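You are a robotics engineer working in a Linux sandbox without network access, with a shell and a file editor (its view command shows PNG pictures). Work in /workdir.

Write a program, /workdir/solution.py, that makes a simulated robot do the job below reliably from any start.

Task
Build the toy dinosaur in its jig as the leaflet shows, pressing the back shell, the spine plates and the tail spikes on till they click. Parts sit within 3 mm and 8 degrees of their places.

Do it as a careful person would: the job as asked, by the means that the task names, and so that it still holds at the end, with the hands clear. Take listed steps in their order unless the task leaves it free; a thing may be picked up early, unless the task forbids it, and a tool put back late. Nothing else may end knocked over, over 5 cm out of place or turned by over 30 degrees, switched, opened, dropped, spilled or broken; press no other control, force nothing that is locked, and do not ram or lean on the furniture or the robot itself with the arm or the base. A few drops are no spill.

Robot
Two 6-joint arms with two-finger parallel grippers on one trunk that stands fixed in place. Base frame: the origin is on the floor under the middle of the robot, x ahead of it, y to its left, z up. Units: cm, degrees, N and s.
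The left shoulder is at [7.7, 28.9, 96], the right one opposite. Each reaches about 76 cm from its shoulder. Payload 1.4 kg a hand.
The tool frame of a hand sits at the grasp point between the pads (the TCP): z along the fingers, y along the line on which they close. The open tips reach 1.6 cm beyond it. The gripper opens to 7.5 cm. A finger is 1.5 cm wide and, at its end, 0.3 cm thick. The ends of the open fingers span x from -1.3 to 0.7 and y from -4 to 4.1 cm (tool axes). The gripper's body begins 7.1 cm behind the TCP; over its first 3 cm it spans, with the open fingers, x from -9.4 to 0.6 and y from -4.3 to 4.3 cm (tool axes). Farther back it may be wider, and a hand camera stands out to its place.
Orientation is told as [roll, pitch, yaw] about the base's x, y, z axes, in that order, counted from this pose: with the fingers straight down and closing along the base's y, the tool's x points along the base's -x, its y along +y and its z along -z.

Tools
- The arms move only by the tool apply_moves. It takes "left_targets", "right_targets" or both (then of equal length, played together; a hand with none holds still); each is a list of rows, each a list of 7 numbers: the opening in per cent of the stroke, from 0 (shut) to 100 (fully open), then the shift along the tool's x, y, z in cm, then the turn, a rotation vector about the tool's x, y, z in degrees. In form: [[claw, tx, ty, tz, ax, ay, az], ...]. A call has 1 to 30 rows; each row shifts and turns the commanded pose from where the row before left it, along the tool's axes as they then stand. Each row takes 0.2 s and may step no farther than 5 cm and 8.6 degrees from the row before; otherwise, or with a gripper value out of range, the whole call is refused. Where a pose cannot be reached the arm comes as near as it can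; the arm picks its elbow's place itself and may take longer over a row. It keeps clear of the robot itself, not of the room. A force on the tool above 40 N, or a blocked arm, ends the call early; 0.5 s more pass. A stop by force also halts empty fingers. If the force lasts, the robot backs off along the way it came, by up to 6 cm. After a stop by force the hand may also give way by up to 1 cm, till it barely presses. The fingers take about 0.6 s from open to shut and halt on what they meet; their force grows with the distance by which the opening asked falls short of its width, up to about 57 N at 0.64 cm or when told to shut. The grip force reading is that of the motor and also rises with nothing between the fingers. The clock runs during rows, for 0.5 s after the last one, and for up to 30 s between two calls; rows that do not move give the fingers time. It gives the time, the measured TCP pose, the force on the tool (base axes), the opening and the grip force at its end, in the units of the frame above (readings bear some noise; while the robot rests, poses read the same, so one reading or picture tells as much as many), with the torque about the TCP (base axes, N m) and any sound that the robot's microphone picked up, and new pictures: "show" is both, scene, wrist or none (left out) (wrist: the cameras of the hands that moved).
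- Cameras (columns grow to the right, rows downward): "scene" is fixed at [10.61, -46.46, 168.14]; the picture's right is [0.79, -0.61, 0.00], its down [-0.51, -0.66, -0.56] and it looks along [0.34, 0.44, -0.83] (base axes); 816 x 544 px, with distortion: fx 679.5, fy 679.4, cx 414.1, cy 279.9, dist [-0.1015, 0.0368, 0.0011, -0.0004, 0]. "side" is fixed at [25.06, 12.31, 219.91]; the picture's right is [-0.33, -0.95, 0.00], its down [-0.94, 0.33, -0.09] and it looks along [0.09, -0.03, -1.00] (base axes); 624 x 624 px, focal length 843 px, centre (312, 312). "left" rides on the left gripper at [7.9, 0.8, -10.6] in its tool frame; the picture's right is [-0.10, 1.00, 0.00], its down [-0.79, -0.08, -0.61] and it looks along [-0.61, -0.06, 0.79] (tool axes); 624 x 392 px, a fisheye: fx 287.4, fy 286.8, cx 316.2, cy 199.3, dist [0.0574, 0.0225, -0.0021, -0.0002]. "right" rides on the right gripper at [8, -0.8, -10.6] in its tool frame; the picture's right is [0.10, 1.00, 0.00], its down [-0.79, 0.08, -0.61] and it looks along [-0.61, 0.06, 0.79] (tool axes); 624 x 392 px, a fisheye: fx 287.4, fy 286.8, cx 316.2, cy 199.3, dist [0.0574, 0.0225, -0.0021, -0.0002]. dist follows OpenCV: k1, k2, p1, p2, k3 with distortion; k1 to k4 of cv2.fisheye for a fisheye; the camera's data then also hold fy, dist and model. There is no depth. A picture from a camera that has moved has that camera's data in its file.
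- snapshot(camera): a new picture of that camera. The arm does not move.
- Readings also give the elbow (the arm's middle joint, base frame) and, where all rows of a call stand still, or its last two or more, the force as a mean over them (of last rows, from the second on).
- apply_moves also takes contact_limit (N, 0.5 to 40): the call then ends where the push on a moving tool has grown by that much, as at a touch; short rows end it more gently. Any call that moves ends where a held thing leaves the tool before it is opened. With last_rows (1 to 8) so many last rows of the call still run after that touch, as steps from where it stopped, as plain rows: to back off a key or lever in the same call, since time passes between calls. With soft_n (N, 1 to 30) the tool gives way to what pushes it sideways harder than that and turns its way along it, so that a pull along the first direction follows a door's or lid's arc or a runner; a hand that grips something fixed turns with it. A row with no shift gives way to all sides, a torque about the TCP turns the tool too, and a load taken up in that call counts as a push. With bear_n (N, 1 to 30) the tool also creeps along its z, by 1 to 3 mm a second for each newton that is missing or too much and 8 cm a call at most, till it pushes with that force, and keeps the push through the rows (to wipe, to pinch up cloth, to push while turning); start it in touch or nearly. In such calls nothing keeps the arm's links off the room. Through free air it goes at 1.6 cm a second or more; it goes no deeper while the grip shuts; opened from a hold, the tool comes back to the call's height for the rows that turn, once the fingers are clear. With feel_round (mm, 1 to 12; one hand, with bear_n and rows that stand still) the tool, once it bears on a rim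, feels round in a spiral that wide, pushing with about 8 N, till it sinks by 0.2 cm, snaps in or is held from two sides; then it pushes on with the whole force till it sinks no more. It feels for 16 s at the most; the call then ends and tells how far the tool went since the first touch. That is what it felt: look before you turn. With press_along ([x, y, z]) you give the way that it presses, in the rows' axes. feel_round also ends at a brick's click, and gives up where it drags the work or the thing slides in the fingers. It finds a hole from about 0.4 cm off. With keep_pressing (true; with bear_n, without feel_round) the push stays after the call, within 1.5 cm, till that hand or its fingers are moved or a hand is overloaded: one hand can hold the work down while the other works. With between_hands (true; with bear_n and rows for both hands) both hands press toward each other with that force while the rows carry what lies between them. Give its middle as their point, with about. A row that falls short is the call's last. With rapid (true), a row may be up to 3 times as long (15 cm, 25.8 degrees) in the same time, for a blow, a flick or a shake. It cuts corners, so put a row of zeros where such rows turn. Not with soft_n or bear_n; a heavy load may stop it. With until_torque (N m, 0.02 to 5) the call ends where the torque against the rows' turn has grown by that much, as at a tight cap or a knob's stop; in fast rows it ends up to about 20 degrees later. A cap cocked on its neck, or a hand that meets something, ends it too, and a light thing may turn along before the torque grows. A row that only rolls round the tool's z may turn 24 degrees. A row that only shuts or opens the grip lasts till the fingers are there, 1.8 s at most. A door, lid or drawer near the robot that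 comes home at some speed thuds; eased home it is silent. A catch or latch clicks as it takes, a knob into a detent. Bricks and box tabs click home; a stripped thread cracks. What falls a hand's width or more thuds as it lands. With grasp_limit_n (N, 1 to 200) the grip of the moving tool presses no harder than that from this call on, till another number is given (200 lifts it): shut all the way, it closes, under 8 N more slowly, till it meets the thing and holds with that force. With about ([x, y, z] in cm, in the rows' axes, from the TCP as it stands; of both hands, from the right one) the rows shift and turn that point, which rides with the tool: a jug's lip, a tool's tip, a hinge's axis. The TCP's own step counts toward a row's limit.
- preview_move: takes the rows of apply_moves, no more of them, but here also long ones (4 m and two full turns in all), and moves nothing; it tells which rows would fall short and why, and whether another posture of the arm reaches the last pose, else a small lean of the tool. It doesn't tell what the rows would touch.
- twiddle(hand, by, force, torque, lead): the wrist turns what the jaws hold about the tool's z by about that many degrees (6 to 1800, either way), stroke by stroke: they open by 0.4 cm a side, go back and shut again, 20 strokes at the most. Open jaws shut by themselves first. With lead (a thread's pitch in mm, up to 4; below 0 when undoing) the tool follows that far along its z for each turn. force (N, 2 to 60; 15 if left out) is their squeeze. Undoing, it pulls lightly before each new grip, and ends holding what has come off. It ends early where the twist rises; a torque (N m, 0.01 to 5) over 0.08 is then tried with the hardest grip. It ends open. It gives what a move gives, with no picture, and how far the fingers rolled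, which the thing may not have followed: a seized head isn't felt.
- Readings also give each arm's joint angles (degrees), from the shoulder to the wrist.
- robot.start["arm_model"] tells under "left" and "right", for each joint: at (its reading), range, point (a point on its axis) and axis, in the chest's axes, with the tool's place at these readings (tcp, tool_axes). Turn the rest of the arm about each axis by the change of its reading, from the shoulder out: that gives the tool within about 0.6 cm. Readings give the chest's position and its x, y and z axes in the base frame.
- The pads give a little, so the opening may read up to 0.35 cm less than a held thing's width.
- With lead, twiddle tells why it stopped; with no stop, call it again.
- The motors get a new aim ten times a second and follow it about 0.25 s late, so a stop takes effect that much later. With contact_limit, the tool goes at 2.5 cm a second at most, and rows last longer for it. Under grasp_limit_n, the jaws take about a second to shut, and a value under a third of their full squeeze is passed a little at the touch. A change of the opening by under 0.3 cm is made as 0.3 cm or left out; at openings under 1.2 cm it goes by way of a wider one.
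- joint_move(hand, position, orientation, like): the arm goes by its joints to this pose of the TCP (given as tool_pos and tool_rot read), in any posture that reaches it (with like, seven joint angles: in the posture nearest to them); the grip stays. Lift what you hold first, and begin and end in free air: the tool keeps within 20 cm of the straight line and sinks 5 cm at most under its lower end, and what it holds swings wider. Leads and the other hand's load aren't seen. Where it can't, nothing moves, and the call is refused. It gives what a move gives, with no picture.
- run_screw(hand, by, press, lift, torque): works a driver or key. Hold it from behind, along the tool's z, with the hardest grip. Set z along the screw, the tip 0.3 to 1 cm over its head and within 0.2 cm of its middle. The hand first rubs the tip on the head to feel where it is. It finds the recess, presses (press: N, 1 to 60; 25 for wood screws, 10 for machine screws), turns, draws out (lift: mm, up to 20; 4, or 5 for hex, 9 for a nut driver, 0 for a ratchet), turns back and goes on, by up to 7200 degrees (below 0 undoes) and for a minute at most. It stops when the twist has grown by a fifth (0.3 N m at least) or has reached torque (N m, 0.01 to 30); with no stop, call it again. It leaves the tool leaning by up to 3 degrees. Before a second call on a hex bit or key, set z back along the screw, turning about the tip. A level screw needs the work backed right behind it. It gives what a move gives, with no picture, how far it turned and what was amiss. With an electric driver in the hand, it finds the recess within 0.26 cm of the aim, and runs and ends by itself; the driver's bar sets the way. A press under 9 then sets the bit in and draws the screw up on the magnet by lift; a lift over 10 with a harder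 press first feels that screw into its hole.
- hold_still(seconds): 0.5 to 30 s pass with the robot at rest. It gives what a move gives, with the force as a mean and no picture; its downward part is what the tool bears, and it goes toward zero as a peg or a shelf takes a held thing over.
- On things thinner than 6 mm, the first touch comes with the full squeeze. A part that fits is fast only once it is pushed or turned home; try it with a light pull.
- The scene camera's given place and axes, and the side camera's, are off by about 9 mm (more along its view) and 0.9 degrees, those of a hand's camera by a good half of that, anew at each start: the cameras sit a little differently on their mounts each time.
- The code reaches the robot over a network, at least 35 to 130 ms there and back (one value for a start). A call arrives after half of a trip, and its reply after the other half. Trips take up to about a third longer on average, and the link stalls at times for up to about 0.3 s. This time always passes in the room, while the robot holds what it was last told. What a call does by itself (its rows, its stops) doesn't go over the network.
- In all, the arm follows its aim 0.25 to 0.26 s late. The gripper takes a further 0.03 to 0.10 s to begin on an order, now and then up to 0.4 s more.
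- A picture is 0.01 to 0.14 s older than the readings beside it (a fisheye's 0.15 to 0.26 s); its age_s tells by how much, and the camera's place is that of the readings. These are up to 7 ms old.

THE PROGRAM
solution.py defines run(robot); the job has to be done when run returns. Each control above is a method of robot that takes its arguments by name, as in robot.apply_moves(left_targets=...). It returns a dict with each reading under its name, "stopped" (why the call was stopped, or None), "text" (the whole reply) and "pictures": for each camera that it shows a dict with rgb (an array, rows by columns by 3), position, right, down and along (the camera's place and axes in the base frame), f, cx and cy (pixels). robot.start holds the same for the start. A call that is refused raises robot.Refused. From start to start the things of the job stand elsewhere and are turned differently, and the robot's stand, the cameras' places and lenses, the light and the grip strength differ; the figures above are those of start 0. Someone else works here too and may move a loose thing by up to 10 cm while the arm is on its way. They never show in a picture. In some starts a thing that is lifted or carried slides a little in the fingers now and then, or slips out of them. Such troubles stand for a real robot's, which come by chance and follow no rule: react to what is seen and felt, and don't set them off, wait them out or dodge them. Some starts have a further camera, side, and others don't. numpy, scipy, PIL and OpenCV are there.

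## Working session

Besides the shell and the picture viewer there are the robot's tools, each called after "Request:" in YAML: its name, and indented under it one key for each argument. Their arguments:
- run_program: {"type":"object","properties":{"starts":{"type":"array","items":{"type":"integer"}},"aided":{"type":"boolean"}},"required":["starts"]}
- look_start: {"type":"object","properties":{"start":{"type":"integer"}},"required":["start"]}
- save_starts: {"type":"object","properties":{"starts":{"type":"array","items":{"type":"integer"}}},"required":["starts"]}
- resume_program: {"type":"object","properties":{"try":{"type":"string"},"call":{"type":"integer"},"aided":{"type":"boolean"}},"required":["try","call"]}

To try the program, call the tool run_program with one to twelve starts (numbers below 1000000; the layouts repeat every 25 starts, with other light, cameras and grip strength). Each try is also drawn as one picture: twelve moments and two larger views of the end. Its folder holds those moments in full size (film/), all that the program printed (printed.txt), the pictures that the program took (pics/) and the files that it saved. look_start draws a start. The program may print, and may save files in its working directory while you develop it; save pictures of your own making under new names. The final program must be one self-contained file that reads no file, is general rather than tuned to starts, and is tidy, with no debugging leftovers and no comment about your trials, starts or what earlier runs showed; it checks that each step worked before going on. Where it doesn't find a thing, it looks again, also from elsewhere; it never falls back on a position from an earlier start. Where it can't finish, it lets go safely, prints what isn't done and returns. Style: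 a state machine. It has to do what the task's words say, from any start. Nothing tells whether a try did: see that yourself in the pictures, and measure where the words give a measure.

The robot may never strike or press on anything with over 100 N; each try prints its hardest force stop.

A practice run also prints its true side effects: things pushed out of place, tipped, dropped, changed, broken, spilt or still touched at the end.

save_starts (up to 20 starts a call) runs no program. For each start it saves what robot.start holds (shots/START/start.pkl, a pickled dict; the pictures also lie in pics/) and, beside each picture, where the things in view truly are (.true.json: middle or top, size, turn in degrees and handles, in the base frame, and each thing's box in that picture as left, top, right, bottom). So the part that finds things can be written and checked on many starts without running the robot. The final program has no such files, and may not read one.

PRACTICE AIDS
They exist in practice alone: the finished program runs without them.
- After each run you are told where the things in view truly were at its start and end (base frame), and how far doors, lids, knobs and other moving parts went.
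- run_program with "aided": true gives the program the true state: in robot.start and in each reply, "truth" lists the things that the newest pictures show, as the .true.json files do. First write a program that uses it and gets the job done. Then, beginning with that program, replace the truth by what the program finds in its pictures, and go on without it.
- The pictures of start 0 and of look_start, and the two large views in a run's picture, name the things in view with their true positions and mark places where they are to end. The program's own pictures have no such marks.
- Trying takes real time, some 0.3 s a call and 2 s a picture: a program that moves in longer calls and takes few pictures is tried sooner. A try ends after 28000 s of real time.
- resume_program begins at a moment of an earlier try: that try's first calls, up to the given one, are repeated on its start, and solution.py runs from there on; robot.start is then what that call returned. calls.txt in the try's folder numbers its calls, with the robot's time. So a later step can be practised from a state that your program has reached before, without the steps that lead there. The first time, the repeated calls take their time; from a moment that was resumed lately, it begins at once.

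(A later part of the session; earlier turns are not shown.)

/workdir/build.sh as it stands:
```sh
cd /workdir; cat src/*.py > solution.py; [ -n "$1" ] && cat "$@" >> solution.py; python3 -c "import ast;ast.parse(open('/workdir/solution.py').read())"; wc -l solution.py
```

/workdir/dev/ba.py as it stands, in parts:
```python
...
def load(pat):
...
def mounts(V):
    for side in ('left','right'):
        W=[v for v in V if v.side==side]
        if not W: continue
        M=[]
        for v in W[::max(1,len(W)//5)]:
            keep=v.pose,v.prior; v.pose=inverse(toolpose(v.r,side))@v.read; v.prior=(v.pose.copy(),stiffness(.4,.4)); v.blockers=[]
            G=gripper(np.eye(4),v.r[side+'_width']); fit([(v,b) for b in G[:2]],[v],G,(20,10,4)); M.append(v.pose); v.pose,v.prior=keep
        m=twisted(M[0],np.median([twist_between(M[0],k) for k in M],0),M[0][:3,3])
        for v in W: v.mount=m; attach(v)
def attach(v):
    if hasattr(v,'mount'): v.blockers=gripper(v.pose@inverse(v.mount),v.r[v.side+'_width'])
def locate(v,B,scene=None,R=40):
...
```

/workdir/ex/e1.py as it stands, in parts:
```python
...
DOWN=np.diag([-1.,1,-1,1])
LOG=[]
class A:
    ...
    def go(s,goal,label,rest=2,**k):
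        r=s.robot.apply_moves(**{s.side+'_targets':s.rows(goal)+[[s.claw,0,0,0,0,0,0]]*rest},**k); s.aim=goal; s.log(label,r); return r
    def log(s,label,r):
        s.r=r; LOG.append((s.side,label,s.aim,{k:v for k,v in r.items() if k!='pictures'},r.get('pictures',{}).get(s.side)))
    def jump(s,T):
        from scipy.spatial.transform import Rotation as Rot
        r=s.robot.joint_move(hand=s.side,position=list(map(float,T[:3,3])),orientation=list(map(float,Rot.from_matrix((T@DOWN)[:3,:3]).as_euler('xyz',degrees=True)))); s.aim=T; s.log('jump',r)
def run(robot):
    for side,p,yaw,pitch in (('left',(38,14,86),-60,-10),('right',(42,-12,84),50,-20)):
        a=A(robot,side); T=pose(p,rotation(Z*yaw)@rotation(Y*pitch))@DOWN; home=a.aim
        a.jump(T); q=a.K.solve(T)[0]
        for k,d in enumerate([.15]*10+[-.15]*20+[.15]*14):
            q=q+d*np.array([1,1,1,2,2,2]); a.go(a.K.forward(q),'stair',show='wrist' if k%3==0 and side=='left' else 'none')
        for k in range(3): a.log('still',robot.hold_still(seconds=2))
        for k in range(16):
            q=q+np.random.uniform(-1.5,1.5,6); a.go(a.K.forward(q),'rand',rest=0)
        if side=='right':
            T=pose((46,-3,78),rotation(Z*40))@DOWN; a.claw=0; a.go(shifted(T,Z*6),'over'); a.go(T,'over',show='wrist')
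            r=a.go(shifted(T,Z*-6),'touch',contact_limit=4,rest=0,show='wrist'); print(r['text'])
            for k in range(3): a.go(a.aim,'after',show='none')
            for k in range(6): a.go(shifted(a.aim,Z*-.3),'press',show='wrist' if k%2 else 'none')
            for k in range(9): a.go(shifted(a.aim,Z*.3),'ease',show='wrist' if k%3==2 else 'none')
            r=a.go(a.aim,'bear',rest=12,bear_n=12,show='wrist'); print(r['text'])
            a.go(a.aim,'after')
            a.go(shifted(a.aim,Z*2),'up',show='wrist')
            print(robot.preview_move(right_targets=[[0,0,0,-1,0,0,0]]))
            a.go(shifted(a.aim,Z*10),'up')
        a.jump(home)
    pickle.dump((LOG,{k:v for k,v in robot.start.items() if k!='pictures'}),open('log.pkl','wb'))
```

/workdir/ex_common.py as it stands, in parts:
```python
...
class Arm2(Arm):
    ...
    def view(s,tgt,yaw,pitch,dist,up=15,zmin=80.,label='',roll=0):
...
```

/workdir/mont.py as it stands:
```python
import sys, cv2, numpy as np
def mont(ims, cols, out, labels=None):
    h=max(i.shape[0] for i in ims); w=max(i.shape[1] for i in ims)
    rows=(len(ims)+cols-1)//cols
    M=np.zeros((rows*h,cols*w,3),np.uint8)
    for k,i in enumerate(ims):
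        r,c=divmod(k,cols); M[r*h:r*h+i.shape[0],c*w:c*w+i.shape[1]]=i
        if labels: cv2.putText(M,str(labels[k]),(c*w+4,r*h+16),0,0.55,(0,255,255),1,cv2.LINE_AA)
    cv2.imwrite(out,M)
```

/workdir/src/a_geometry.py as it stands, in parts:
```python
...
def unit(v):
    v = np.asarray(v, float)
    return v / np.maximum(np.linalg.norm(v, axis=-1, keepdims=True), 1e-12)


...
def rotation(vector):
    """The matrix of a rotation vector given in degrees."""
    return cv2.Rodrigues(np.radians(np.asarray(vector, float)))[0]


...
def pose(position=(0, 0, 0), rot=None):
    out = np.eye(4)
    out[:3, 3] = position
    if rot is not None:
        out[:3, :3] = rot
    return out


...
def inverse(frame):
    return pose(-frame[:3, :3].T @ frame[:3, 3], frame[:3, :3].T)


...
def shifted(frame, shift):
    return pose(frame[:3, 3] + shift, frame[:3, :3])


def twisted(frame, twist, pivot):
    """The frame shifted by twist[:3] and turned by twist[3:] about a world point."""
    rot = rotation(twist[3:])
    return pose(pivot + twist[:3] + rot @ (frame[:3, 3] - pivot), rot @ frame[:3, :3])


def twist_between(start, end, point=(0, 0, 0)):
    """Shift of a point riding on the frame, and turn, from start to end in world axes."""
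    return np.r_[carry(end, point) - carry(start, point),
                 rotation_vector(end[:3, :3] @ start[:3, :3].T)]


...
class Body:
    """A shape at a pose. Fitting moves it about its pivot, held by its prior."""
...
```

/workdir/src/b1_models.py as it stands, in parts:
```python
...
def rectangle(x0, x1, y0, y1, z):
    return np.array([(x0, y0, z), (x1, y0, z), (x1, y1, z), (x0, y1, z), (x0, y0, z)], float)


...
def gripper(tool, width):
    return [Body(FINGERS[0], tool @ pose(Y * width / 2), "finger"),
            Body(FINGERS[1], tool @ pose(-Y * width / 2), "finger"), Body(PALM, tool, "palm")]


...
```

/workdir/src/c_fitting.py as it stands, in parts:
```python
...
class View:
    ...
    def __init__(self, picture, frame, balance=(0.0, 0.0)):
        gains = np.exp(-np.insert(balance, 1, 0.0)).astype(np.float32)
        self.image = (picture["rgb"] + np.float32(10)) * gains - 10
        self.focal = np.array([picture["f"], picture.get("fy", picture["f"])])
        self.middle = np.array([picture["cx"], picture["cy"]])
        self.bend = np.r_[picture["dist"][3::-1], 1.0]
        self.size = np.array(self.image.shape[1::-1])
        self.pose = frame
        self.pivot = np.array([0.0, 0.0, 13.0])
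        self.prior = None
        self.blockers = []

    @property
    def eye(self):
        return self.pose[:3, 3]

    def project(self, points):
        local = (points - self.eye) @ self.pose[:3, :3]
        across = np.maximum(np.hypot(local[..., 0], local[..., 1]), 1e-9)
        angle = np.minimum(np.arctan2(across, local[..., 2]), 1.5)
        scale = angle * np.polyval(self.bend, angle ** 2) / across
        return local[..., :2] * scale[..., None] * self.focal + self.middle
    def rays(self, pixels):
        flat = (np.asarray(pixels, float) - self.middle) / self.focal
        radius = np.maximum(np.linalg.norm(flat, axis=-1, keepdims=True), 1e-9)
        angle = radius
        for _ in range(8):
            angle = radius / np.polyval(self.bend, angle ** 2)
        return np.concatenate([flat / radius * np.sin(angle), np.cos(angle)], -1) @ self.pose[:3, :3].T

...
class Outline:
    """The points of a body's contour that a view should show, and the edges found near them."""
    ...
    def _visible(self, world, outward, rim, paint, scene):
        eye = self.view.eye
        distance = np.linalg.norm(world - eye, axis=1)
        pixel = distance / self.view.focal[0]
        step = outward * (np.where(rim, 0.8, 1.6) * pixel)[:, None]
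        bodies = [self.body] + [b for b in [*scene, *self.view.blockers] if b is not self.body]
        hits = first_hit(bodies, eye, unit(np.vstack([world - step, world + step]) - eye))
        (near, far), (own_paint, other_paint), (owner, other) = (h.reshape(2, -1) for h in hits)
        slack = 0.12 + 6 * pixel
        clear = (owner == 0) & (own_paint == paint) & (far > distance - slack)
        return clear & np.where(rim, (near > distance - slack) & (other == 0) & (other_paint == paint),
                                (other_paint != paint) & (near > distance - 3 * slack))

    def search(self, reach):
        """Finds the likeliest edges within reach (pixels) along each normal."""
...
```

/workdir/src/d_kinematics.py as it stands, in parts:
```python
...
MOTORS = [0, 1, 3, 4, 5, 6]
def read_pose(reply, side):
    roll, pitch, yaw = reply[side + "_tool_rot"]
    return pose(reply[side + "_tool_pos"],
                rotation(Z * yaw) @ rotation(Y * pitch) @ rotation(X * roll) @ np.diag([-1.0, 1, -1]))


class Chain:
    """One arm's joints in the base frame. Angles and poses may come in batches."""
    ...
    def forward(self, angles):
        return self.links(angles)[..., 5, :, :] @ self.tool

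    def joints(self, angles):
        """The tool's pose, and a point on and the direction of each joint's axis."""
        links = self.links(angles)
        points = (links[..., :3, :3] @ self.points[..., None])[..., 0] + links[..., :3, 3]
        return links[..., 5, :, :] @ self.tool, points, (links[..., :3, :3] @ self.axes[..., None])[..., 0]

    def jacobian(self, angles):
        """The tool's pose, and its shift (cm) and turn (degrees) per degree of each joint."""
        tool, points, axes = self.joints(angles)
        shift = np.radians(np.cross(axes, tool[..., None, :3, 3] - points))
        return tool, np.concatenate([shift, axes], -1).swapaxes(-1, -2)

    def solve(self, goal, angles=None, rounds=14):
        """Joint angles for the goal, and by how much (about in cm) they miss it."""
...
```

```bash
cd /workdir/dev && cat > cal2.py <<'E'
from truth import *
out=pickle.load(open('cal1.pkl','rb'))
def feats(K,q,mode):
    T,P,A=K.joints(q); _,J=K.jacobian(q); p=T[:3,3]
    cols=[J*1.5]
    base=np.eye(6); base[:3,3:]=np.radians(np.cross(np.eye(3),p-P[0]).T); cols.append(base*[.5,.5,.5,.3,.3,.3])
    cols.append(np.kron(np.eye(2),T[:3,:3])*[.2,.2,.2,.5,.5,.5])
    if 'g' in mode:
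        hand=p-9*T[:3,2]
        for j,ms in ((1,(P[2],hand)),(2,(P[3],hand)),(3,(hand,)),(4,(hand,))):
            for m in ms: cols.append(J[:,j:j+1]*(A[j]@np.cross(m-P[j],-Z))*(1/40 if j<3 else 1/15))
    if 's' in mode:
        cols+=[J*np.sin(np.radians(q))*.7,J*np.cos(np.radians(q))*.7]
    if '2' in mode:
        cols+=[J*np.sin(np.radians(2*q))*.3,J*np.cos(np.radians(2*q))*.3]
    return np.hstack(cols),J,T
for start in out:
  st=pickle.load(open(f'/workdir/shots/{start}/start.pkl','rb'))
  for side in ('left','right'):
    R=[r for r in out[start] if r[0]==side]
    if len(R)<8: continue
    K=Chain(st,side)
    for mode in ('','g','gs','gs2'):
        F=[];Yv=[];N=[];Js=[]
        for _,n,r,cam,cov,M,read in R:
            T=read_pose(r,side); q=K.solve(T,np.array(r[side+'_joint angles'])[MOTORS])[0]
            f,J,_=feats(K,q,mode); F.append(f); Yv.append(twist_between(T,cam@inverse(M))); N.append(J@np.diag([.15,.05,.05,.1,.1,.1])**2@J.T+cov*4+np.eye(6)*.02**2); Js.append(J)
        F=np.array(F);Yv=np.array(Yv);W=np.linalg.inv(np.array(N)); keep=np.ones(len(F),bool)
        for it in range(4):
            H=np.eye(F.shape[2])+np.einsum('nia,nij,njb->ab',F[keep],W[keep],F[keep]); c=np.linalg.solve(H,np.einsum('nia,nij,nj->a',F[keep],W[keep],Yv[keep]))
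            res=Yv-F@c; m=np.sqrt(np.einsum('ni,nij,nj->n',res,W,res)); keep=m<max(5,2.5*np.median(m))
        if mode=='': print(start,side,len(R),'err mean',Yv.mean(0).round(2),'sd',Yv.std(0).round(2))
        print('  ',mode.ljust(4),keep.sum(),'res',res[keep].std(0).round(2),'joint',np.linalg.solve(np.array(Js),res[...,None])[keep,:,0].std(0).round(2), c[:6].round(1)*1.5 if mode in('','g') else '')
        if mode=='g': print('        ',c[6:].round(1))
E
time python3 cal2.py 2>&1 | tail -60
```

```text
11 left 47 err mean [-0.    0.16 -0.03  0.57 -0.15 -0.2 ] sd [0.19 0.13 0.11 0.26 0.2  0.26]
        46 res [0.1  0.09 0.05 0.14 0.22 0.17] joint [0.19 0.3  0.29 0.21 0.15 0.15] [-0.    0.45  0.15  0.    0.3  -0.3 ]
   g    46 res [0.08 0.08 0.04 0.09 0.11 0.16] joint [0.17 0.15 0.21 0.17 0.1  0.13] [-0.   -0.3  -0.    0.15  0.3  -0.3 ]
         [ 0.3 -0.2 -0.4 -0.2 -2.   0.   0.5  0.2 -0.4 -0.2  0.5  0.   0.7  0.2 -0.1  0.6  0.7  0.8]
   gs   46 res [0.07 0.08 0.04 0.08 0.11 0.14] joint [0.17 0.13 0.19 0.16 0.09 0.12] 
   gs2  46 res [0.07 0.08 0.04 0.08 0.1  0.14] joint [0.17 0.13 0.18 0.15 0.09 0.12] 
11 right 48 err mean [ 0.11 -0.56 -0.4  -0.53  4.82 -0.51] sd [0.29 0.86 0.48 1.95 0.56 0.33]
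        45 res [0.1  0.1  0.07 0.15 0.23 0.15] joint [0.2  0.17 0.27 0.29 0.16 0.13] [-0.3   0.45  0.75  4.5  -1.35  0.3 ]
   g    44 res [0.05 0.08 0.04 0.1  0.11 0.15] joint [0.16 0.13 0.23 0.2  0.11 0.11] [-0.3   0.3   0.3   4.65 -1.35  0.3 ]
         [ 4.6 -0.4 -0.4 -1.2 -2.9 -0.   0.5 -0.1  0.5  0.3  0.6  0.1  1.2 -0.5 -0.   1.2  0.8  0.8]
   gs   44 res [0.05 0.07 0.04 0.09 0.1  0.14] joint [0.15 0.13 0.2  0.17 0.11 0.1 ] 
   gs2  44 res [0.05 0.07 0.04 0.08 0.09 0.12] joint [0.15 0.13 0.2  0.16 0.1  0.1 ] 
7 left 20 err mean [-0.1  -0.04  0.13 -1.97 -1.04  2.86] sd [0.22 0.9  0.18 0.74 0.73 0.86]
        19 res [0.06 0.08 0.04 0.12 0.21 0.15] joint [0.15 0.12 0.21 0.24 0.13 0.14] [-0.6   0.3   0.45 -1.35 -1.65  2.55]
   g    19 res [0.05 0.07 0.03 0.1  0.12 0.15] joint [0.14 0.1  0.16 0.15 0.13 0.15] [-0.45 -0.    0.15 -1.2  -1.65  2.7 ]
         [-0.6  0.7 -0.4  0.1 -3.1  0.1  0.5 -0.  -0.2 -0.1  0.4 -0.6  0.4  0.1  0.2  0.3  0.7  0.4]
   gs   19 res [0.04 0.08 0.02 0.08 0.1  0.15] joint [0.14 0.09 0.13 0.1  0.1  0.13] 
   gs2  19 res [0.04 0.08 0.02 0.07 0.08 0.13] joint [0.14 0.09 0.13 0.11 0.1  0.1 ] 
7 right 17 err mean [ 0.05 -0.47 -0.46  0.91  2.87 -3.08] sd [0.38 0.79 0.44 1.61 1.59 1.09]
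        15 res [0.08 0.08 0.05 0.24 0.19 0.15] joint [0.16 0.22 0.31 0.26 0.23 0.14] [-0.75  1.2  -0.3   2.4  -2.85  2.7 ]
   g    15 res [0.06 0.09 0.05 0.14 0.15 0.16] joint [0.15 0.15 0.19 0.15 0.16 0.14] [-0.9   0.15 -0.6   2.7  -2.7   2.7 ]
         [ 1.9 -0.9 -0.6 -0.6 -2.8 -0.1  0.3  0.2 -0.7  0.8  0.1  0.6 -0.3  1.  -0.2  0.7  0.6  0.9]
   gs   15 res [0.07 0.07 0.05 0.13 0.14 0.16] joint [0.13 0.14 0.17 0.14 0.15 0.14] 
   gs2  15 res [0.07 0.07 0.05 0.13 0.14 0.16] joint [0.12 0.14 0.17 0.14 0.15 0.13] 
20 left 30 err mean [ 0.56  0.94 -0.19  2.43  2.11  0.93] sd [0.34 0.28 0.42 0.7  0.66 0.26]
        29 res [0.08 0.06 0.06 0.17 0.18 0.17] joint [0.22 0.15 0.22 0.26 0.18 0.15] [-0.45  0.15  0.6   2.7  -0.6   0.45]
   g    29 res [0.05 0.06 0.04 0.11 0.14 0.16] joint [0.17 0.14 0.19 0.16 0.14 0.15] [-0.45  0.15  0.75  3.   -0.6   0.45]
         [ 2.8 -0.5 -0.5  0.4 -2.2  0.1  0.7  0.1  0.1 -0.1  0.7 -0.1  0.8 -0.3 -1.2  0.7  0.7  1.1]
   gs   29 res [0.05 0.05 0.04 0.11 0.13 0.15] joint [0.16 0.14 0.18 0.16 0.14 0.14] 
   gs2  29 res [0.05 0.05 0.04 0.1  0.13 0.15] joint [0.15 0.14 0.18 0.16 0.14 0.12] 
20 right 10 err mean [ 0.02 -0.04 -0.02  0.85 -0.   -1.1 ] sd [0.14 0.1  0.09 0.29 0.29 0.35]
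        10 res [0.07 0.06 0.02 0.13 0.19 0.23] joint [0.22 0.1  0.13 0.19 0.14 0.14] [-0.3  -0.15  0.9  -1.05 -1.05  0.75]
   g    10 res [0.05 0.06 0.01 0.11 0.14 0.22] joint [0.21 0.08 0.11 0.17 0.14 0.15] [-0.3   0.    0.45 -0.75 -1.05  0.75]
         [ 0.3 -0.4  0.1 -0.4 -0.7 -0.   0.4  0.2 -0.2  0.1  0.7  0.1  0.1 -0.1  0.1  0.4  0.5  0.4]
   gs   10 res [0.03 0.04 0.01 0.11 0.13 0.08] joint [0.16 0.07 0.1  0.16 0.13 0.11] 
   gs2  10 res [0.03 0.04 0.01 0.11 0.12 0.08] joint [0.15 0.07 0.1  0.15 0.13 0.09] 
real	0m1.150s
user	0m0.994s
sys	0m0.098s
```

```bash
cd /workdir && python3 - <<'E'
s=open('ex/e1.py').read()
head=s[:s.index('def run(robot)')]
open('ex/a0.py','w').write(head)
open('ex/e2.py','w').write('''
def run(robot):
    side,p,yaw,pitch='left',(46,14,84),-60,-10
    a=A(robot,side); T=pose(p,rotation(Z*yaw)@rotation(Y*pitch))@DOWN; home=a.aim
    a.jump(T); q=a.K.solve(T)[0]
    for k in range(3): a.go(a.aim,'still')
    for j in (0,1,2,3):
        for k,d in enumerate([.1]*18+[-.1]*24):
            q=q+d*np.eye(6)[j]*(2 if j==3 else 1); a.go(a.K.forward(q),'j%d'%j,rest=0,show='none')
    pickle.dump((LOG,{k:v for k,v in robot.start.items() if k!='pictures'}),open('log.pkl','wb'))
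''')
E
bash build.sh ex/a0.py ex/e2.py
```

```text
717 solution.py
```

Request:
run_program:
  starts: [11]

```text
start 11: the program ran to its end; ended at 144 s after 172 calls; force stops 0; side effects: none; picture: runs/009_start11/film.png
truly, at the start (base frame, cm): belly shell middle [24.8, 22.1, 74.1], turned -78.0 degrees; dinosaur leg middle [36.2, 39.7, 75.6], turned -87.0 degrees; dinosaur leg middle [19.0, 37.9, 75.6], turned 31.0 degrees; dinosaur leg middle [49.1, 13.4, 75.6], turned 125.0 degrees; dinosaur leg middle [46.3, 24.0, 75.6], turned -111.0 degrees; dinosaur head middle [28.3, -21.8, 74.1], turned -104.0 degrees; dinosaur tail middle [25.2, -1.1, 74.1], turned -111.0 degrees; back shell middle [47.9, 36.4, 74.9], turned -103.0 degrees; small spine plate middle [41.0, -21.0, 74.6], turned -90.0 degrees; medium spine plate middle [41.0, -31.0, 74.9], turned -90.0 degrees; large spine plate middle [46.5, -21.0, 75.2], turned -90.0 degrees; medium spine plate middle [41.0, -16.0, 74.9], turned -90.0 degrees; small spine plate middle [46.5, -16.0, 74.6], turned -90.0 degrees; medium spine plate middle [46.5, -26.0, 74.9], turned -90.0 degrees; small spine plate middle [41.0, -26.0, 74.6], turned -90.0 degrees; small spine plate middle [46.5, -31.0, 74.6], turned -90.0 degrees
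truly, at the end (base frame, cm): belly shell middle [24.8, 22.1, 74.1], turned -78.0 degrees; dinosaur leg middle [36.2, 39.7, 75.6], turned -87.0 degrees; dinosaur leg middle [19.0, 37.9, 75.6], turned 31.0 degrees; dinosaur leg middle [49.1, 13.4, 75.6], turned 125.0 degrees; dinosaur leg middle [46.3, 24.0, 75.6], turned -111.0 degrees; dinosaur head middle [28.3, -21.8, 74.1], turned -104.0 degrees; dinosaur tail middle [25.2, -1.1, 74.1], turned -111.0 degrees; back shell middle [47.9, 36.4, 74.9], turned -103.0 degrees; small spine plate middle [41.0, -21.0, 74.6], turned -90.0 degrees; medium spine plate middle [41.0, -31.0, 74.9], turned -90.0 degrees; large spine plate middle [46.5, -21.0, 75.2], turned -90.0 degrees; medium spine plate middle [41.0, -16.0, 74.9], turned -90.0 degrees; small spine plate middle [46.5, -16.0, 74.6], turned -90.0 degrees; medium spine plate middle [46.5, -26.0, 74.9], turned -90.0 degrees; small spine plate middle [41.0, -26.0, 74.6], turned -90.0 degrees; small spine plate middle [46.5, -31.0, 74.6], turned -90.0 degrees
```

```bash
cd /workdir/dev && python3 -c "import matplotlib; print(matplotlib.__version__)"; cat > plot.py <<'E'
import numpy as np,cv2
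def plot(series,w=520,h=200,title='',x=None,lim=None):
    im=np.full((h,w,3),255,np.uint8); S=[np.asarray(s,float) for s in series]
    lo,hi=lim or (min(np.nanmin(s) for s in S),max(np.nanmax(s) for s in S)); hi+=1e-9
    C=[(255,0,0),(0,0,255),(0,150,0),(0,140,255),(200,0,200),(0,0,0),(150,150,0)]
    f=lambda v:h-8-(v-lo)/(hi-lo)*(h-24)
    if lo<0<hi: cv2.line(im,(0,int(f(0))),(w,int(f(0))),(200,200,200))
    for s,c in zip(S,C):
        xs=np.arange(len(s)) if x is None else np.asarray(x,float); xs=6+(xs-xs.min())/(np.ptp(xs)+1e-9)*(w-12)
        cv2.polylines(im,[(np.c_[xs,f(s)]*16).astype(np.int32)],False,c,1,cv2.LINE_AA,4)
    cv2.putText(im,'%s [%.2f %.2f]'%(title,lo,hi),(4,12),0,.42,(0,0,0),1,cv2.LINE_AA); cv2.rectangle(im,(0,0),(w-1,h-1),(128,128,128)); return im
def grid(ims,n):
    ims=ims+[np.zeros_like(ims[0])]*(-len(ims)%n)
    return np.vstack([np.hstack(ims[i:i+n]) for i in range(0,len(ims),n)])
E
cat > an4.py <<'E'
from lib import *
from plot import *
LOG,st=pickle.load(open('/workdir/runs/009_start11/log.pkl','rb'))
side='left';K=Chain(st,side); Q=[];QC=[];TA=[];QR=[]
for s,l,aim,r,p in LOG:
    T=read_pose(r,side); qr=np.array(r[side+'_joint angles'])[MOTORS]
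    q=K.solve(T,qr)[0]; qc=K.solve(aim,qr)[0]
    _,J=K.jacobian(q); Jsi=J.copy(); Jsi[:3]=J[:3]*0.01/np.radians(1)
    Q.append(q);QC.append(qc);QR.append(qr);TA.append(-Jsi.T@np.r_[r[side+'_wrist_force'],r[side+'_ft_torque']])
Q,QC,TA,QR=map(np.array,(Q,QC,TA,QR))
ims=[]
for j in range(5): ims+=[plot([QC[:,j]-QC[0,j],Q[:,j]-QC[0,j],QR[:,j]-QC[0,j]],title='J%d cmd,q,qr'%(j+1),h=170),plot([QC[:,j]-Q[:,j],TA[:,j]/1.4],title='lag, tau/1.4',h=170)]
cv2.imwrite('../v/a.png',grid(ims,2))
E
python3 an4.py
```

```text
Traceback (most recent call last):
  File "<string>", line 1, in <module>
    import matplotlib; print(matplotlib.__version__)
    ^^^^^^^^^^^^^^^^^
ModuleNotFoundError: No module named 'matplotlib'
```

View /workdir/v/a.png

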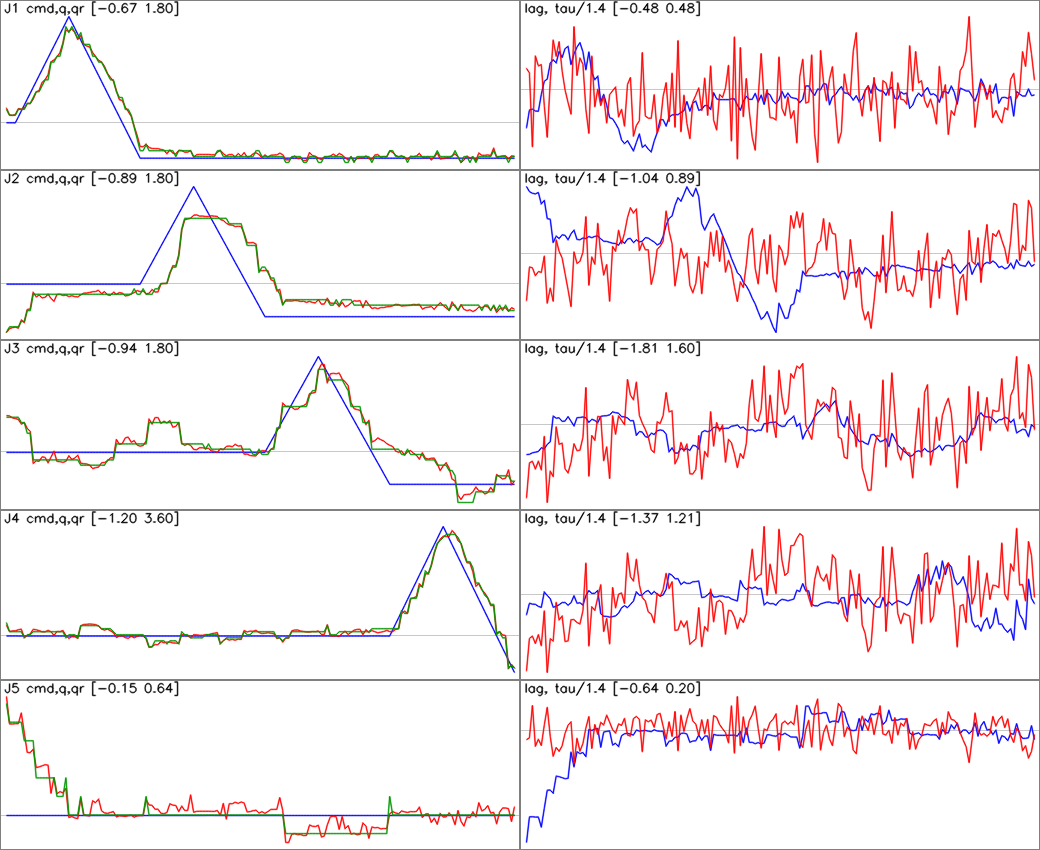

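```bash
cd /workdir/dev && cat >> an4.py <<'E'
ims=[]; E=np.array([twist_between(aim,read_pose(r,side)) for s,l,aim,r,p in LOG]); W=np.array([np.r_[r[side+'_wrist_force'],r[side+'_ft_torque']] for s,l,aim,r,p in LOG])
P=np.array([read_pose(r,side)[:3,3] for s,l,aim,r,p in LOG]); A=np.array([aim[:3,3] for s,l,aim,r,p in LOG])
rad=unit(np.r_[A[0,:2]-[6,30],0]); Bm=np.array([rad,np.cross(Z,rad),Z])
for j in range(3): ims+=[plot([(A-A[0])@Bm[j],(P-A[0])@Bm[j]],title='rad tan z'.split()[j],h=200),plot([W[:,:3]@Bm[j]],title='force',h=200)]
ims+=[plot((E[:,3:]@Bm.T).T,title='rot err',h=200),plot((W[:,3:]@Bm.T).T,title='torque',h=200)]
cv2.imwrite('../v/a.png',grid(ims,2)); print(LOG[5][3]['text'])
E
python3 an4.py
```

```text
time: 6.6
left_tool_pos: [45.73, 14.07, 84.26]
left_tool_rot: [0.3, -9.6, -59.7]
left_wrist_force: [-4.4, 2.3, 0.7]
left_ft_torque: [0.05, 0.03, 0.02]
left_width: 7.49
left_grasp_force: 0.1
left_joint angles: [23.2, 39.8, 0.0, 81.4, 50.8, 84.5, -36.1]
left_elbow: [23.41, 22.61, 116.3]
right_tool_pos: [28.58, -17.25, 99.4]
right_tool_rot: [0.7, -0.3, 0.1]
right_wrist_force: [0.1, -0.1, -0.2]
right_ft_torque: [-0.02, 0.02, 0.0]
right_width: 7.49
right_grasp_force: 0.1
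right_joint angles: [25.0, 5.3, 0.0, 95.9, 78.3, 89.5, 24.9]
right_elbow: [9.99, -28.09, 122.29]
left joints allow a turn about the tool's z of: [80.0, -160.0]
chest position: [0.01, 0.0, 96.0]
chest axes: [[1.0, 0.0, 0.0], [0.0, 1.0, 0.0], [0.0, 0.0, 1.0]]
```

View /workdir/v/a.png

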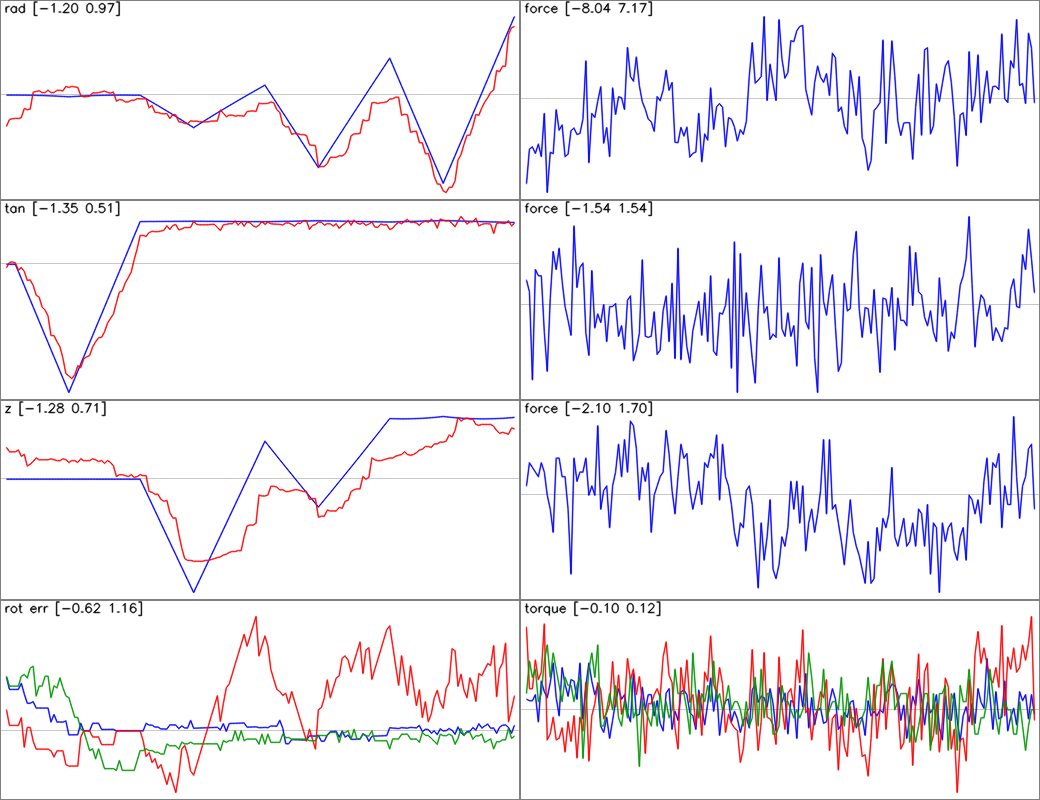

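```bash
cd /workdir/dev && cat > an5.py <<'E'
from lib import *
from plot import *
LOG,st=pickle.load(open('/workdir/runs/009_start11/log.pkl','rb'))
side='left';K=Chain(st,side); Q=[];QC=[];TA=[]
for s,l,aim,r,p in LOG:
    T=read_pose(r,side); qr=np.array(r[side+'_joint angles'])[MOTORS]
    q=K.solve(T,qr)[0]; qc=K.solve(aim,qr)[0]
    _,J=K.jacobian(q); Jsi=J.copy(); Jsi[:3]=J[:3]*0.01/np.radians(1)
    M=np.linalg.inv(Jsi.T); M[3:]=0; M[3:,3:]=np.linalg.inv(Jsi[3:,3:].T)
    Q.append(q);QC.append(qc);TA.append(-np.linalg.solve(M,np.r_[r[side+'_wrist_force'],r[side+'_ft_torque']]))
Q,QC,TA=map(np.array,(Q,QC,TA))
ims=[]
for j in range(6): ims+=[plot([QC[:,j]-Q[:,j],TA[:,j]/(1.4 if j<3 else .175)],title='J%d lag, tau/K'%(j+1),h=230)]
cv2.imwrite('../v/a.png',grid(ims,2))
E
python3 an5.py
```

```text
(no output)
```

View /workdir/v/a.png

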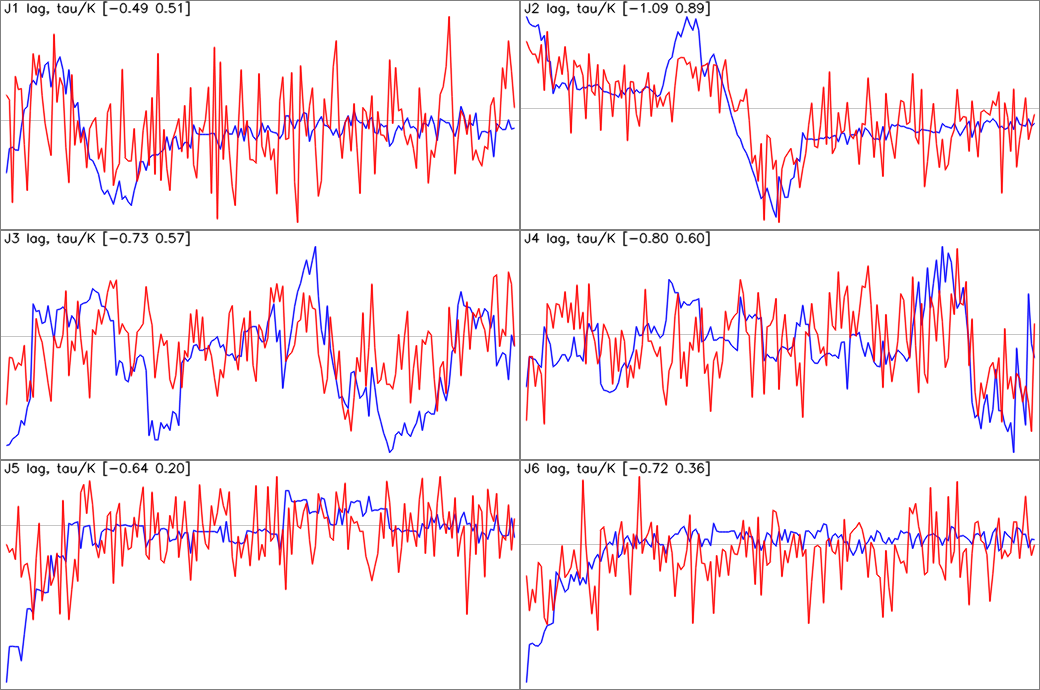

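```bash
cd /workdir && cat > ex/e3.py <<'E'
FR=np.array([0.2, 0.65, 0.35, 0.65, 0.35, 0.3])
def run(robot):
    side,p,yaw,pitch='left',(46,14,82),-60,-10
    a=A(robot,side); T=pose(p,rotation(Z*yaw)@rotation(Y*pitch))@DOWN
    a.jump(T); K=a.K
    def follow(qs):
        rows=[]
        for q in qs:
            g=K.forward(q); rows+=a.rows(g); a.aim=g
        a.log('f',robot.apply_moves(left_targets=rows)); return K.solve(read_pose(a.r,side),q)[0]
    rng=np.random.default_rng(1); res={}; lags=[]; bias=np.zeros(6)
    for trial in range(8):
      for m in 'ABCDE':
        G=shifted(T,np.r_[rng.uniform(-1,1,2),0]); t=K.solve(G)[0]
        up=K.solve(shifted(G,np.r_[rng.uniform(-1,1,2),2]))[0]
        c=t+bias; q=follow([up,up,c]); lags.append(c-q); E=[twist_between(G,read_pose(a.r,side))]; b=bias.copy()
        for it in range(6):
            e=t-q
            if m=='A': c=c+e; q=follow([c])
            if m=='B': c=c+.6*e; q=follow([c])
            if m=='C':
                c=t+b; q=follow([c+FR*s*(-1)**k for k,s in enumerate(np.linspace(2.6,.7,8))]+[c]); b+=(t-q)/(it+1.5)
            if m=='D': c=t+b+.7*FR*np.clip(e/.1,-1,1); q=follow([c]); b+=.3*(t-q)
            if m=='E': c=t+b; q=follow([c+.8*FR*np.clip(e/.1,-1,1)]*2+[c]); b+=.3*(t-q)
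            E.append(twist_between(G,read_pose(a.r,side)))
        if m=='C': bias+=(b-bias)*.7
        res.setdefault(m,[]).append(E)
    rad=unit(np.r_[T[:2,3]-[6,30],0]); Bm=np.array([rad,np.cross(Z,rad),Z]); np.set_printoptions(precision=2,suppress=True)
    print('bias',bias,'lag',np.mean(lags,0),np.std(lags,0))
    for m,E in res.items():
        E=np.array(E); P=np.sqrt(((E[...,:3]@Bm.T)**2).mean(0))*10
        print(m,'rad',P[:,0].round(1),'tan',P[:,1].round(1),'z',P[:,2].round(1))
    pickle.dump((LOG,{k:v for k,v in robot.start.items() if k!='pictures'}),open('log.pkl','wb'))
E
bash build.sh ex/a0.py ex/e3.py
```

```text
740 solution.py
```

Request:
run_program:
  starts: [11,7]

```text
start 11: the program ran to its end; ended at 375 s after 281 calls; force stops 0; side effects: none; picture: runs/010_start11/film.png
truly, at the start (base frame, cm): belly shell middle [24.8, 22.1, 74.1], turned -78.0 degrees; dinosaur leg middle [36.2, 39.7, 75.6], turned -87.0 degrees; dinosaur leg middle [19.0, 37.9, 75.6], turned 31.0 degrees; dinosaur leg middle [49.1, 13.4, 75.6], turned 125.0 degrees; dinosaur leg middle [46.3, 24.0, 75.6], turned -111.0 degrees; dinosaur head middle [28.3, -21.8, 74.1], turned -104.0 degrees; dinosaur tail middle [25.2, -1.1, 74.1], turned -111.0 degrees; back shell middle [47.9, 36.4, 74.9], turned -103.0 degrees; small spine plate middle [41.0, -21.0, 74.6], turned -90.0 degrees; medium spine plate middle [41.0, -31.0, 74.9], turned -90.0 degrees; large spine plate middle [46.5, -21.0, 75.2], turned -90.0 degrees; medium spine plate middle [41.0, -16.0, 74.9], turned -90.0 degrees; small spine plate middle [46.5, -16.0, 74.6], turned -90.0 degrees; medium spine plate middle [46.5, -26.0, 74.9], turned -90.0 degrees; small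 spine plate middle [41.0, -26.0, 74.6], turned -90.0 degrees; small spine plate middle [46.5, -31.0, 74.6], turned -90.0 degrees
truly, at the end (base frame, cm): belly shell middle [24.8, 22.1, 74.1], turned -78.0 degrees; dinosaur leg middle [36.2, 39.7, 75.6], turned -87.0 degrees; dinosaur leg middle [19.0, 37.9, 75.6], turned 31.0 degrees; dinosaur leg middle [49.1, 13.4, 75.6], turned 125.0 degrees; dinosaur leg middle [46.3, 24.0, 75.6], turned -111.0 degrees; dinosaur head middle [28.3, -21.8, 74.1], turned -104.0 degrees; dinosaur tail middle [25.2, -1.1, 74.1], turned -111.0 degrees; back shell middle [47.9, 36.4, 74.9], turned -103.0 degrees; small spine plate middle [41.0, -21.0, 74.6], turned -90.0 degrees; medium spine plate middle [41.0, -31.0, 74.9], turned -90.0 degrees; large spine plate middle [46.5, -21.0, 75.2], turned -90.0 degrees; medium spine plate middle [41.0, -16.0, 74.9], turned -90.0 degrees; small spine plate middle [46.5, -16.0, 74.6], turned -90.0 degrees; medium spine plate middle [46.5, -26.0, 74.9], turned -90.0 degrees; small spine plate middle [41.0, -26.0, 74.6], turned -90.0 degrees; small spine plate middle [46.5, -31.0, 74.6], turned -90.0 degrees
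bias [-0.01 -0.37  0.37 -0.02  0.05  0.02] lag [ 0.03  0.27  0.73 -0.52  0.07  0.01] [0.23 0.59 0.62 0.34 0.16 0.33]
A rad [3.4 1.6 1.9 1.4 1.  0.9 1.6] tan [2.2 1.  0.8 0.8 0.6 0.2 0.3] z [6.1 2.  2.  1.6 1.  1.  1.8]
B rad [2.9 1.4 1.4 1.4 1.5 0.9 0.8] tan [1.6 0.7 0.5 0.4 0.3 0.5 0.6] z [6.8 2.1 1.2 1.1 1.7 1.3 1. ]
C rad [2.2 1.1 1.2 0.5 1.3 1.2 1. ] tan [2.4 1.  0.5 0.8 0.9 0.8 0.5] z [6.1 1.1 1.5 1.5 1.6 1.2 1. ]
D rad [3.3 2.9 1.2 1.2 0.9 1.1 0.8] tan [1.8 1.  0.7 0.4 0.5 0.4 0.4] z [7.6 3.3 1.3 1.  0.8 0.6 0.7]
E rad [2.9 1.6 1.  1.  0.6 1.  0.5] tan [1.9 1.  0.7 0.5 0.3 0.4 0.4] z [5.6 2.4 1.6 1.  0.8 0.7 0.9]

start 7: the program ran to its end; ended at 361 s after 281 calls; force stops 0; side effects: none; picture: runs/010_start7/film.png
truly, at the start (base frame, cm): belly shell middle [51.5, 39.5, 74.1], turned -86.0 degrees; dinosaur leg middle [40.9, 43.9, 75.6], turned -9.0 degrees; dinosaur leg middle [40.6, 23.0, 75.6], turned 129.0 degrees; dinosaur leg middle [34.5, 47.1, 75.6], turned 27.0 degrees; dinosaur leg middle [37.9, 33.8, 75.6], turned 2.0 degrees; dinosaur head middle [44.7, -32.1, 73.9], turned 92.0 degrees; dinosaur tail middle [37.3, 1.5, 74.1], turned -129.0 degrees; back shell middle [61.5, 46.6, 74.9], turned -96.0 degrees; small spine plate middle [56.0, -16.0, 74.6], turned -90.0 degrees; medium spine plate middle [56.0, -26.0, 74.9], turned -90.0 degrees; large spine plate middle [61.5, -16.0, 75.2], turned -90.0 degrees; medium spine plate middle [56.0, -11.0, 74.9], turned -90.0 degrees; small spine plate middle [61.5, -11.0, 74.6], turned -90.0 degrees; medium spine plate middle [61.5, -21.0, 74.9], turned -90.0 degrees; small spine plate middle [56.0, -21.0, 74.6], turned -90.0 degrees; small spine plate middle [61.5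, -26.0, 74.6], turned -90.0 degrees
truly, at the end (base frame, cm): belly shell middle [51.5, 39.5, 74.1], turned -86.0 degrees; dinosaur leg middle [40.9, 43.9, 75.6], turned -9.0 degrees; dinosaur leg middle [40.6, 23.0, 75.6], turned 129.0 degrees; dinosaur leg middle [34.5, 47.1, 75.6], turned 27.0 degrees; dinosaur leg middle [37.9, 33.8, 75.6], turned 2.0 degrees; dinosaur head middle [44.7, -32.1, 73.9], turned 92.0 degrees; dinosaur tail middle [37.3, 1.5, 74.1], turned -129.0 degrees; back shell middle [61.5, 46.6, 74.9], turned -96.0 degrees; small spine plate middle [56.0, -16.0, 74.6], turned -90.0 degrees; medium spine plate middle [56.0, -26.0, 74.9], turned -90.0 degrees; large spine plate middle [61.5, -16.0, 75.2], turned -90.0 degrees; medium spine plate middle [56.0, -11.0, 74.9], turned -90.0 degrees; small spine plate middle [61.5, -11.0, 74.6], turned -90.0 degrees; medium spine plate middle [61.5, -21.0, 74.9], turned -90.0 degrees; small spine plate middle [56.0, -21.0, 74.6], turned -90.0 degrees; small spine plate middle [61.5, -26.0, 74.6], turned -90.0 degrees
bias [ 0.05  0.04 -0.31  0.15  0.11  0.03] lag [ 0.02  0.67  0.13 -0.46  0.05  0.05] [0.27 0.52 0.55 0.25 0.19 0.3 ]
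A rad [3.4 1.1 1.5 1.3 1.3 0.9 1.3] tan [2.  0.8 0.5 0.3 0.2 0.4 0.5] z [7.9 1.9 2.2 1.8 2.  1.4 0.9]
B rad [1.9 1.2 1.1 0.8 0.7 0.6 0.7] tan [2.  0.5 0.4 0.3 0.4 0.3 0.4] z [7.  2.4 1.4 1.2 1.2 1.1 1.3]
C rad [2.6 0.8 0.9 1.9 0.8 0.9 1.5] tan [1.9 0.7 0.4 0.4 0.6 0.4 0.3] z [7.3 0.8 1.1 1.6 0.7 0.8 1.5]
D rad [2.6 1.8 1.6 1.2 1.1 0.9 0.8] tan [2.4 1.1 0.7 0.4 0.7 0.4 0.3] z [7.5 3.1 1.8 1.  0.9 0.8 0.6]
E rad [3.  1.4 1.7 0.7 1.  0.9 0.8] tan [2.1 1.  0.8 0.6 0.5 0.4 0.4] z [6.7 2.2 1.8 1.  0.9 0.8 0.8]
```

```bash
cd /workdir
python3 - <<'E'
import re
s=open('/workdir/src/c_fitting.py').read()
s=s.replace('''        self.prior = None
        self.blockers = []

    @property
    def eye(self):
        return self.pose[:3, 3]
''','''        self.prior = None
        self.riders = []

    @property
    def eye(self):
        return self.pose[:3, 3]

    @property
    def blockers(self):
        """The bodies that ride with the camera, placed in the world."""
        return [Body(rider.shape, self.pose @ rider.pose) for rider in self.riders]
''')
s=s.replace("bodies = [self.body] + [b for b in [*scene, *self.view.blockers] if b is not self.body]","bodies = [self.body] + [b for b in scene if b is not self.body] + self.view.blockers")
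s+='''

def pan_onto(view, bodies, scene, reach):
    """Turns the view by the shift of the whole picture that puts most contour on edges."""
    outlines = [o for o in (Outline(view, body, scene, 150) for body in bodies) if len(o)]
    if not outlines:
        return
    for outline in outlines:
        outline.search(reach)
    normals, found, pixels = (np.vstack([getattr(o, key) for o in outlines]) for key in ("normals", "found", "pixels"))
    scores = np.vstack([o.scores * o.spacing for o in outlines])
    shifts = np.array(list(itertools.product(np.arange(-reach, reach + 1, 2.0), repeat=2)))
    votes = (scores * np.exp(-0.5 * ((found - (shifts @ normals.T)[..., None]) / 4) ** 2)).max(2).sum(1)
    middle = pixels.mean(0)
    turn = np.degrees(np.cross(view.rays(middle + shifts[votes.argmax()]), view.rays(middle)))
    view.pose = twisted(view.pose, np.r_[0, 0, 0, turn], view.eye)
'''
open('/workdir/src/c_fitting.py','w').write(s)
s=open('/workdir/dev/ba.py').read()
s=s.replace("v.blockers=[]","v.riders=[]").replace("v.blockers=gripper(v.pose@inverse(v.mount),v.r[v.side+'_width'])","v.riders=gripper(inverse(v.mount),v.r[v.side+'_width'])")
open('/workdir/dev/ba.py','w').write(s)
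E
python3 - <<'E'
import pickle,numpy as np
d=pickle.load(open('/workdir/shots/11/start.pkl','rb'))
for k,p in d['pictures'].items(): print(k,{a:b for a,b in p.items() if a!='rgb'})
E
cat shots/11/pics/*left*.true.json | head -c 900
```

```text
scene {'position': array([  4.68,  78.02, 139.87]), 'right': array([-0.9252, -0.3794,  0.    ]), 'down': array([-0.2466,  0.6014, -0.7599]), 'along': array([ 0.2883, -0.7031, -0.65  ]), 'f': 679.5, 'cx': 414.1, 'cy': 279.9, 'fy': 679.4, 'dist': array([-0.1015,  0.0368,  0.0011, -0.0004,  0.    ]), 'model': 'radial', 'age_s': 0.064}
right {'position': array([ 20.5 , -18.21, 110.  ]), 'right': array([-0.1009,  0.9948,  0.011 ]), 'down': array([0.7832, 0.0725, 0.6175]), 'along': array([ 0.6135,  0.0709, -0.7864]), 'f': 287.4, 'cx': 316.2, 'cy': 199.3, 'fy': 286.8, 'dist': array([ 0.0574,  0.0225, -0.0021, -0.0002]), 'model': 'fisheye', 'age_s': 0.228}
left {'position': array([ 23.67,  12.02, 109.53]), 'right': array([0.0994, 0.995 , 0.0031]), 'down': array([ 0.781 , -0.0799,  0.6193]), 'along': array([ 0.6165, -0.0592, -0.7851]), 'f': 287.4, 'cx': 316.2, 'cy': 199.3, 'fy': 286.8, 'dist': array([ 0.0574,  0.0225, -0.0021, -0.0002]), 'model': 'fisheye', 'age_s': 0.161}
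side {'position': array([ 89.19,  53.98, 139.86]), 'right': array([-0.6358,  0.7719,  0.    ]), 'down': array([ 0.5078,  0.4183, -0.7531]), 'along': array([-0.5813, -0.4788, -0.6579]), 'f': 675.8, 'cx': 312.0, 'cy': 312.0, 'age_s': 0.035}
{"time_s": 0.0, "things": [{"name": "belly shell", "centre": [24.8, 22.1, 74.1], "size": [13.6, 5.4, 2.6], "yaw": -78.0, "tilt": 0, "foot_top_z": [72.8, 75.4], "box": [339, -32, 468, 53]}, {"name": "dinosaur leg", "centre": [36.2, 39.7, 75.6], "size": [2.5, 2.7, 5.7], "yaw": -87.0, "tilt": 0, "foot_top_z": [72.8, 78.5], "box": [500, 87, 536, 114]}, {"name": "dinosaur leg", "centre": [19.0, 37.9, 75.6], "size": [2.5, 2.7, 5.7], "yaw": 31.0, "tilt": 0, "foot_top_z": [72.8, 78.5], "box": [503, -56, 555, -12]}, {"name": "dinosaur leg", "centre": [49.1, 13.4, 75.6], "size": [2.5, 2.7, 5.7], "yaw": 125.0, "tilt": 0, "foot_top_z": [72.8, 78.5], "box": [330, 171, 351, 204]}, {"name": "dinosaur leg", "centre": [46.3, 24.0, 75.6], "size": [2.5, 2.7, 5.7], "yaw": -111.0, "tilt": 0, "foot_top_z": [72.8, 78.5], "box": [397, 154, 422, 182]}, {"name": "dinosaur head", "centre": [28.3, -21.8, 74.1], "si
```

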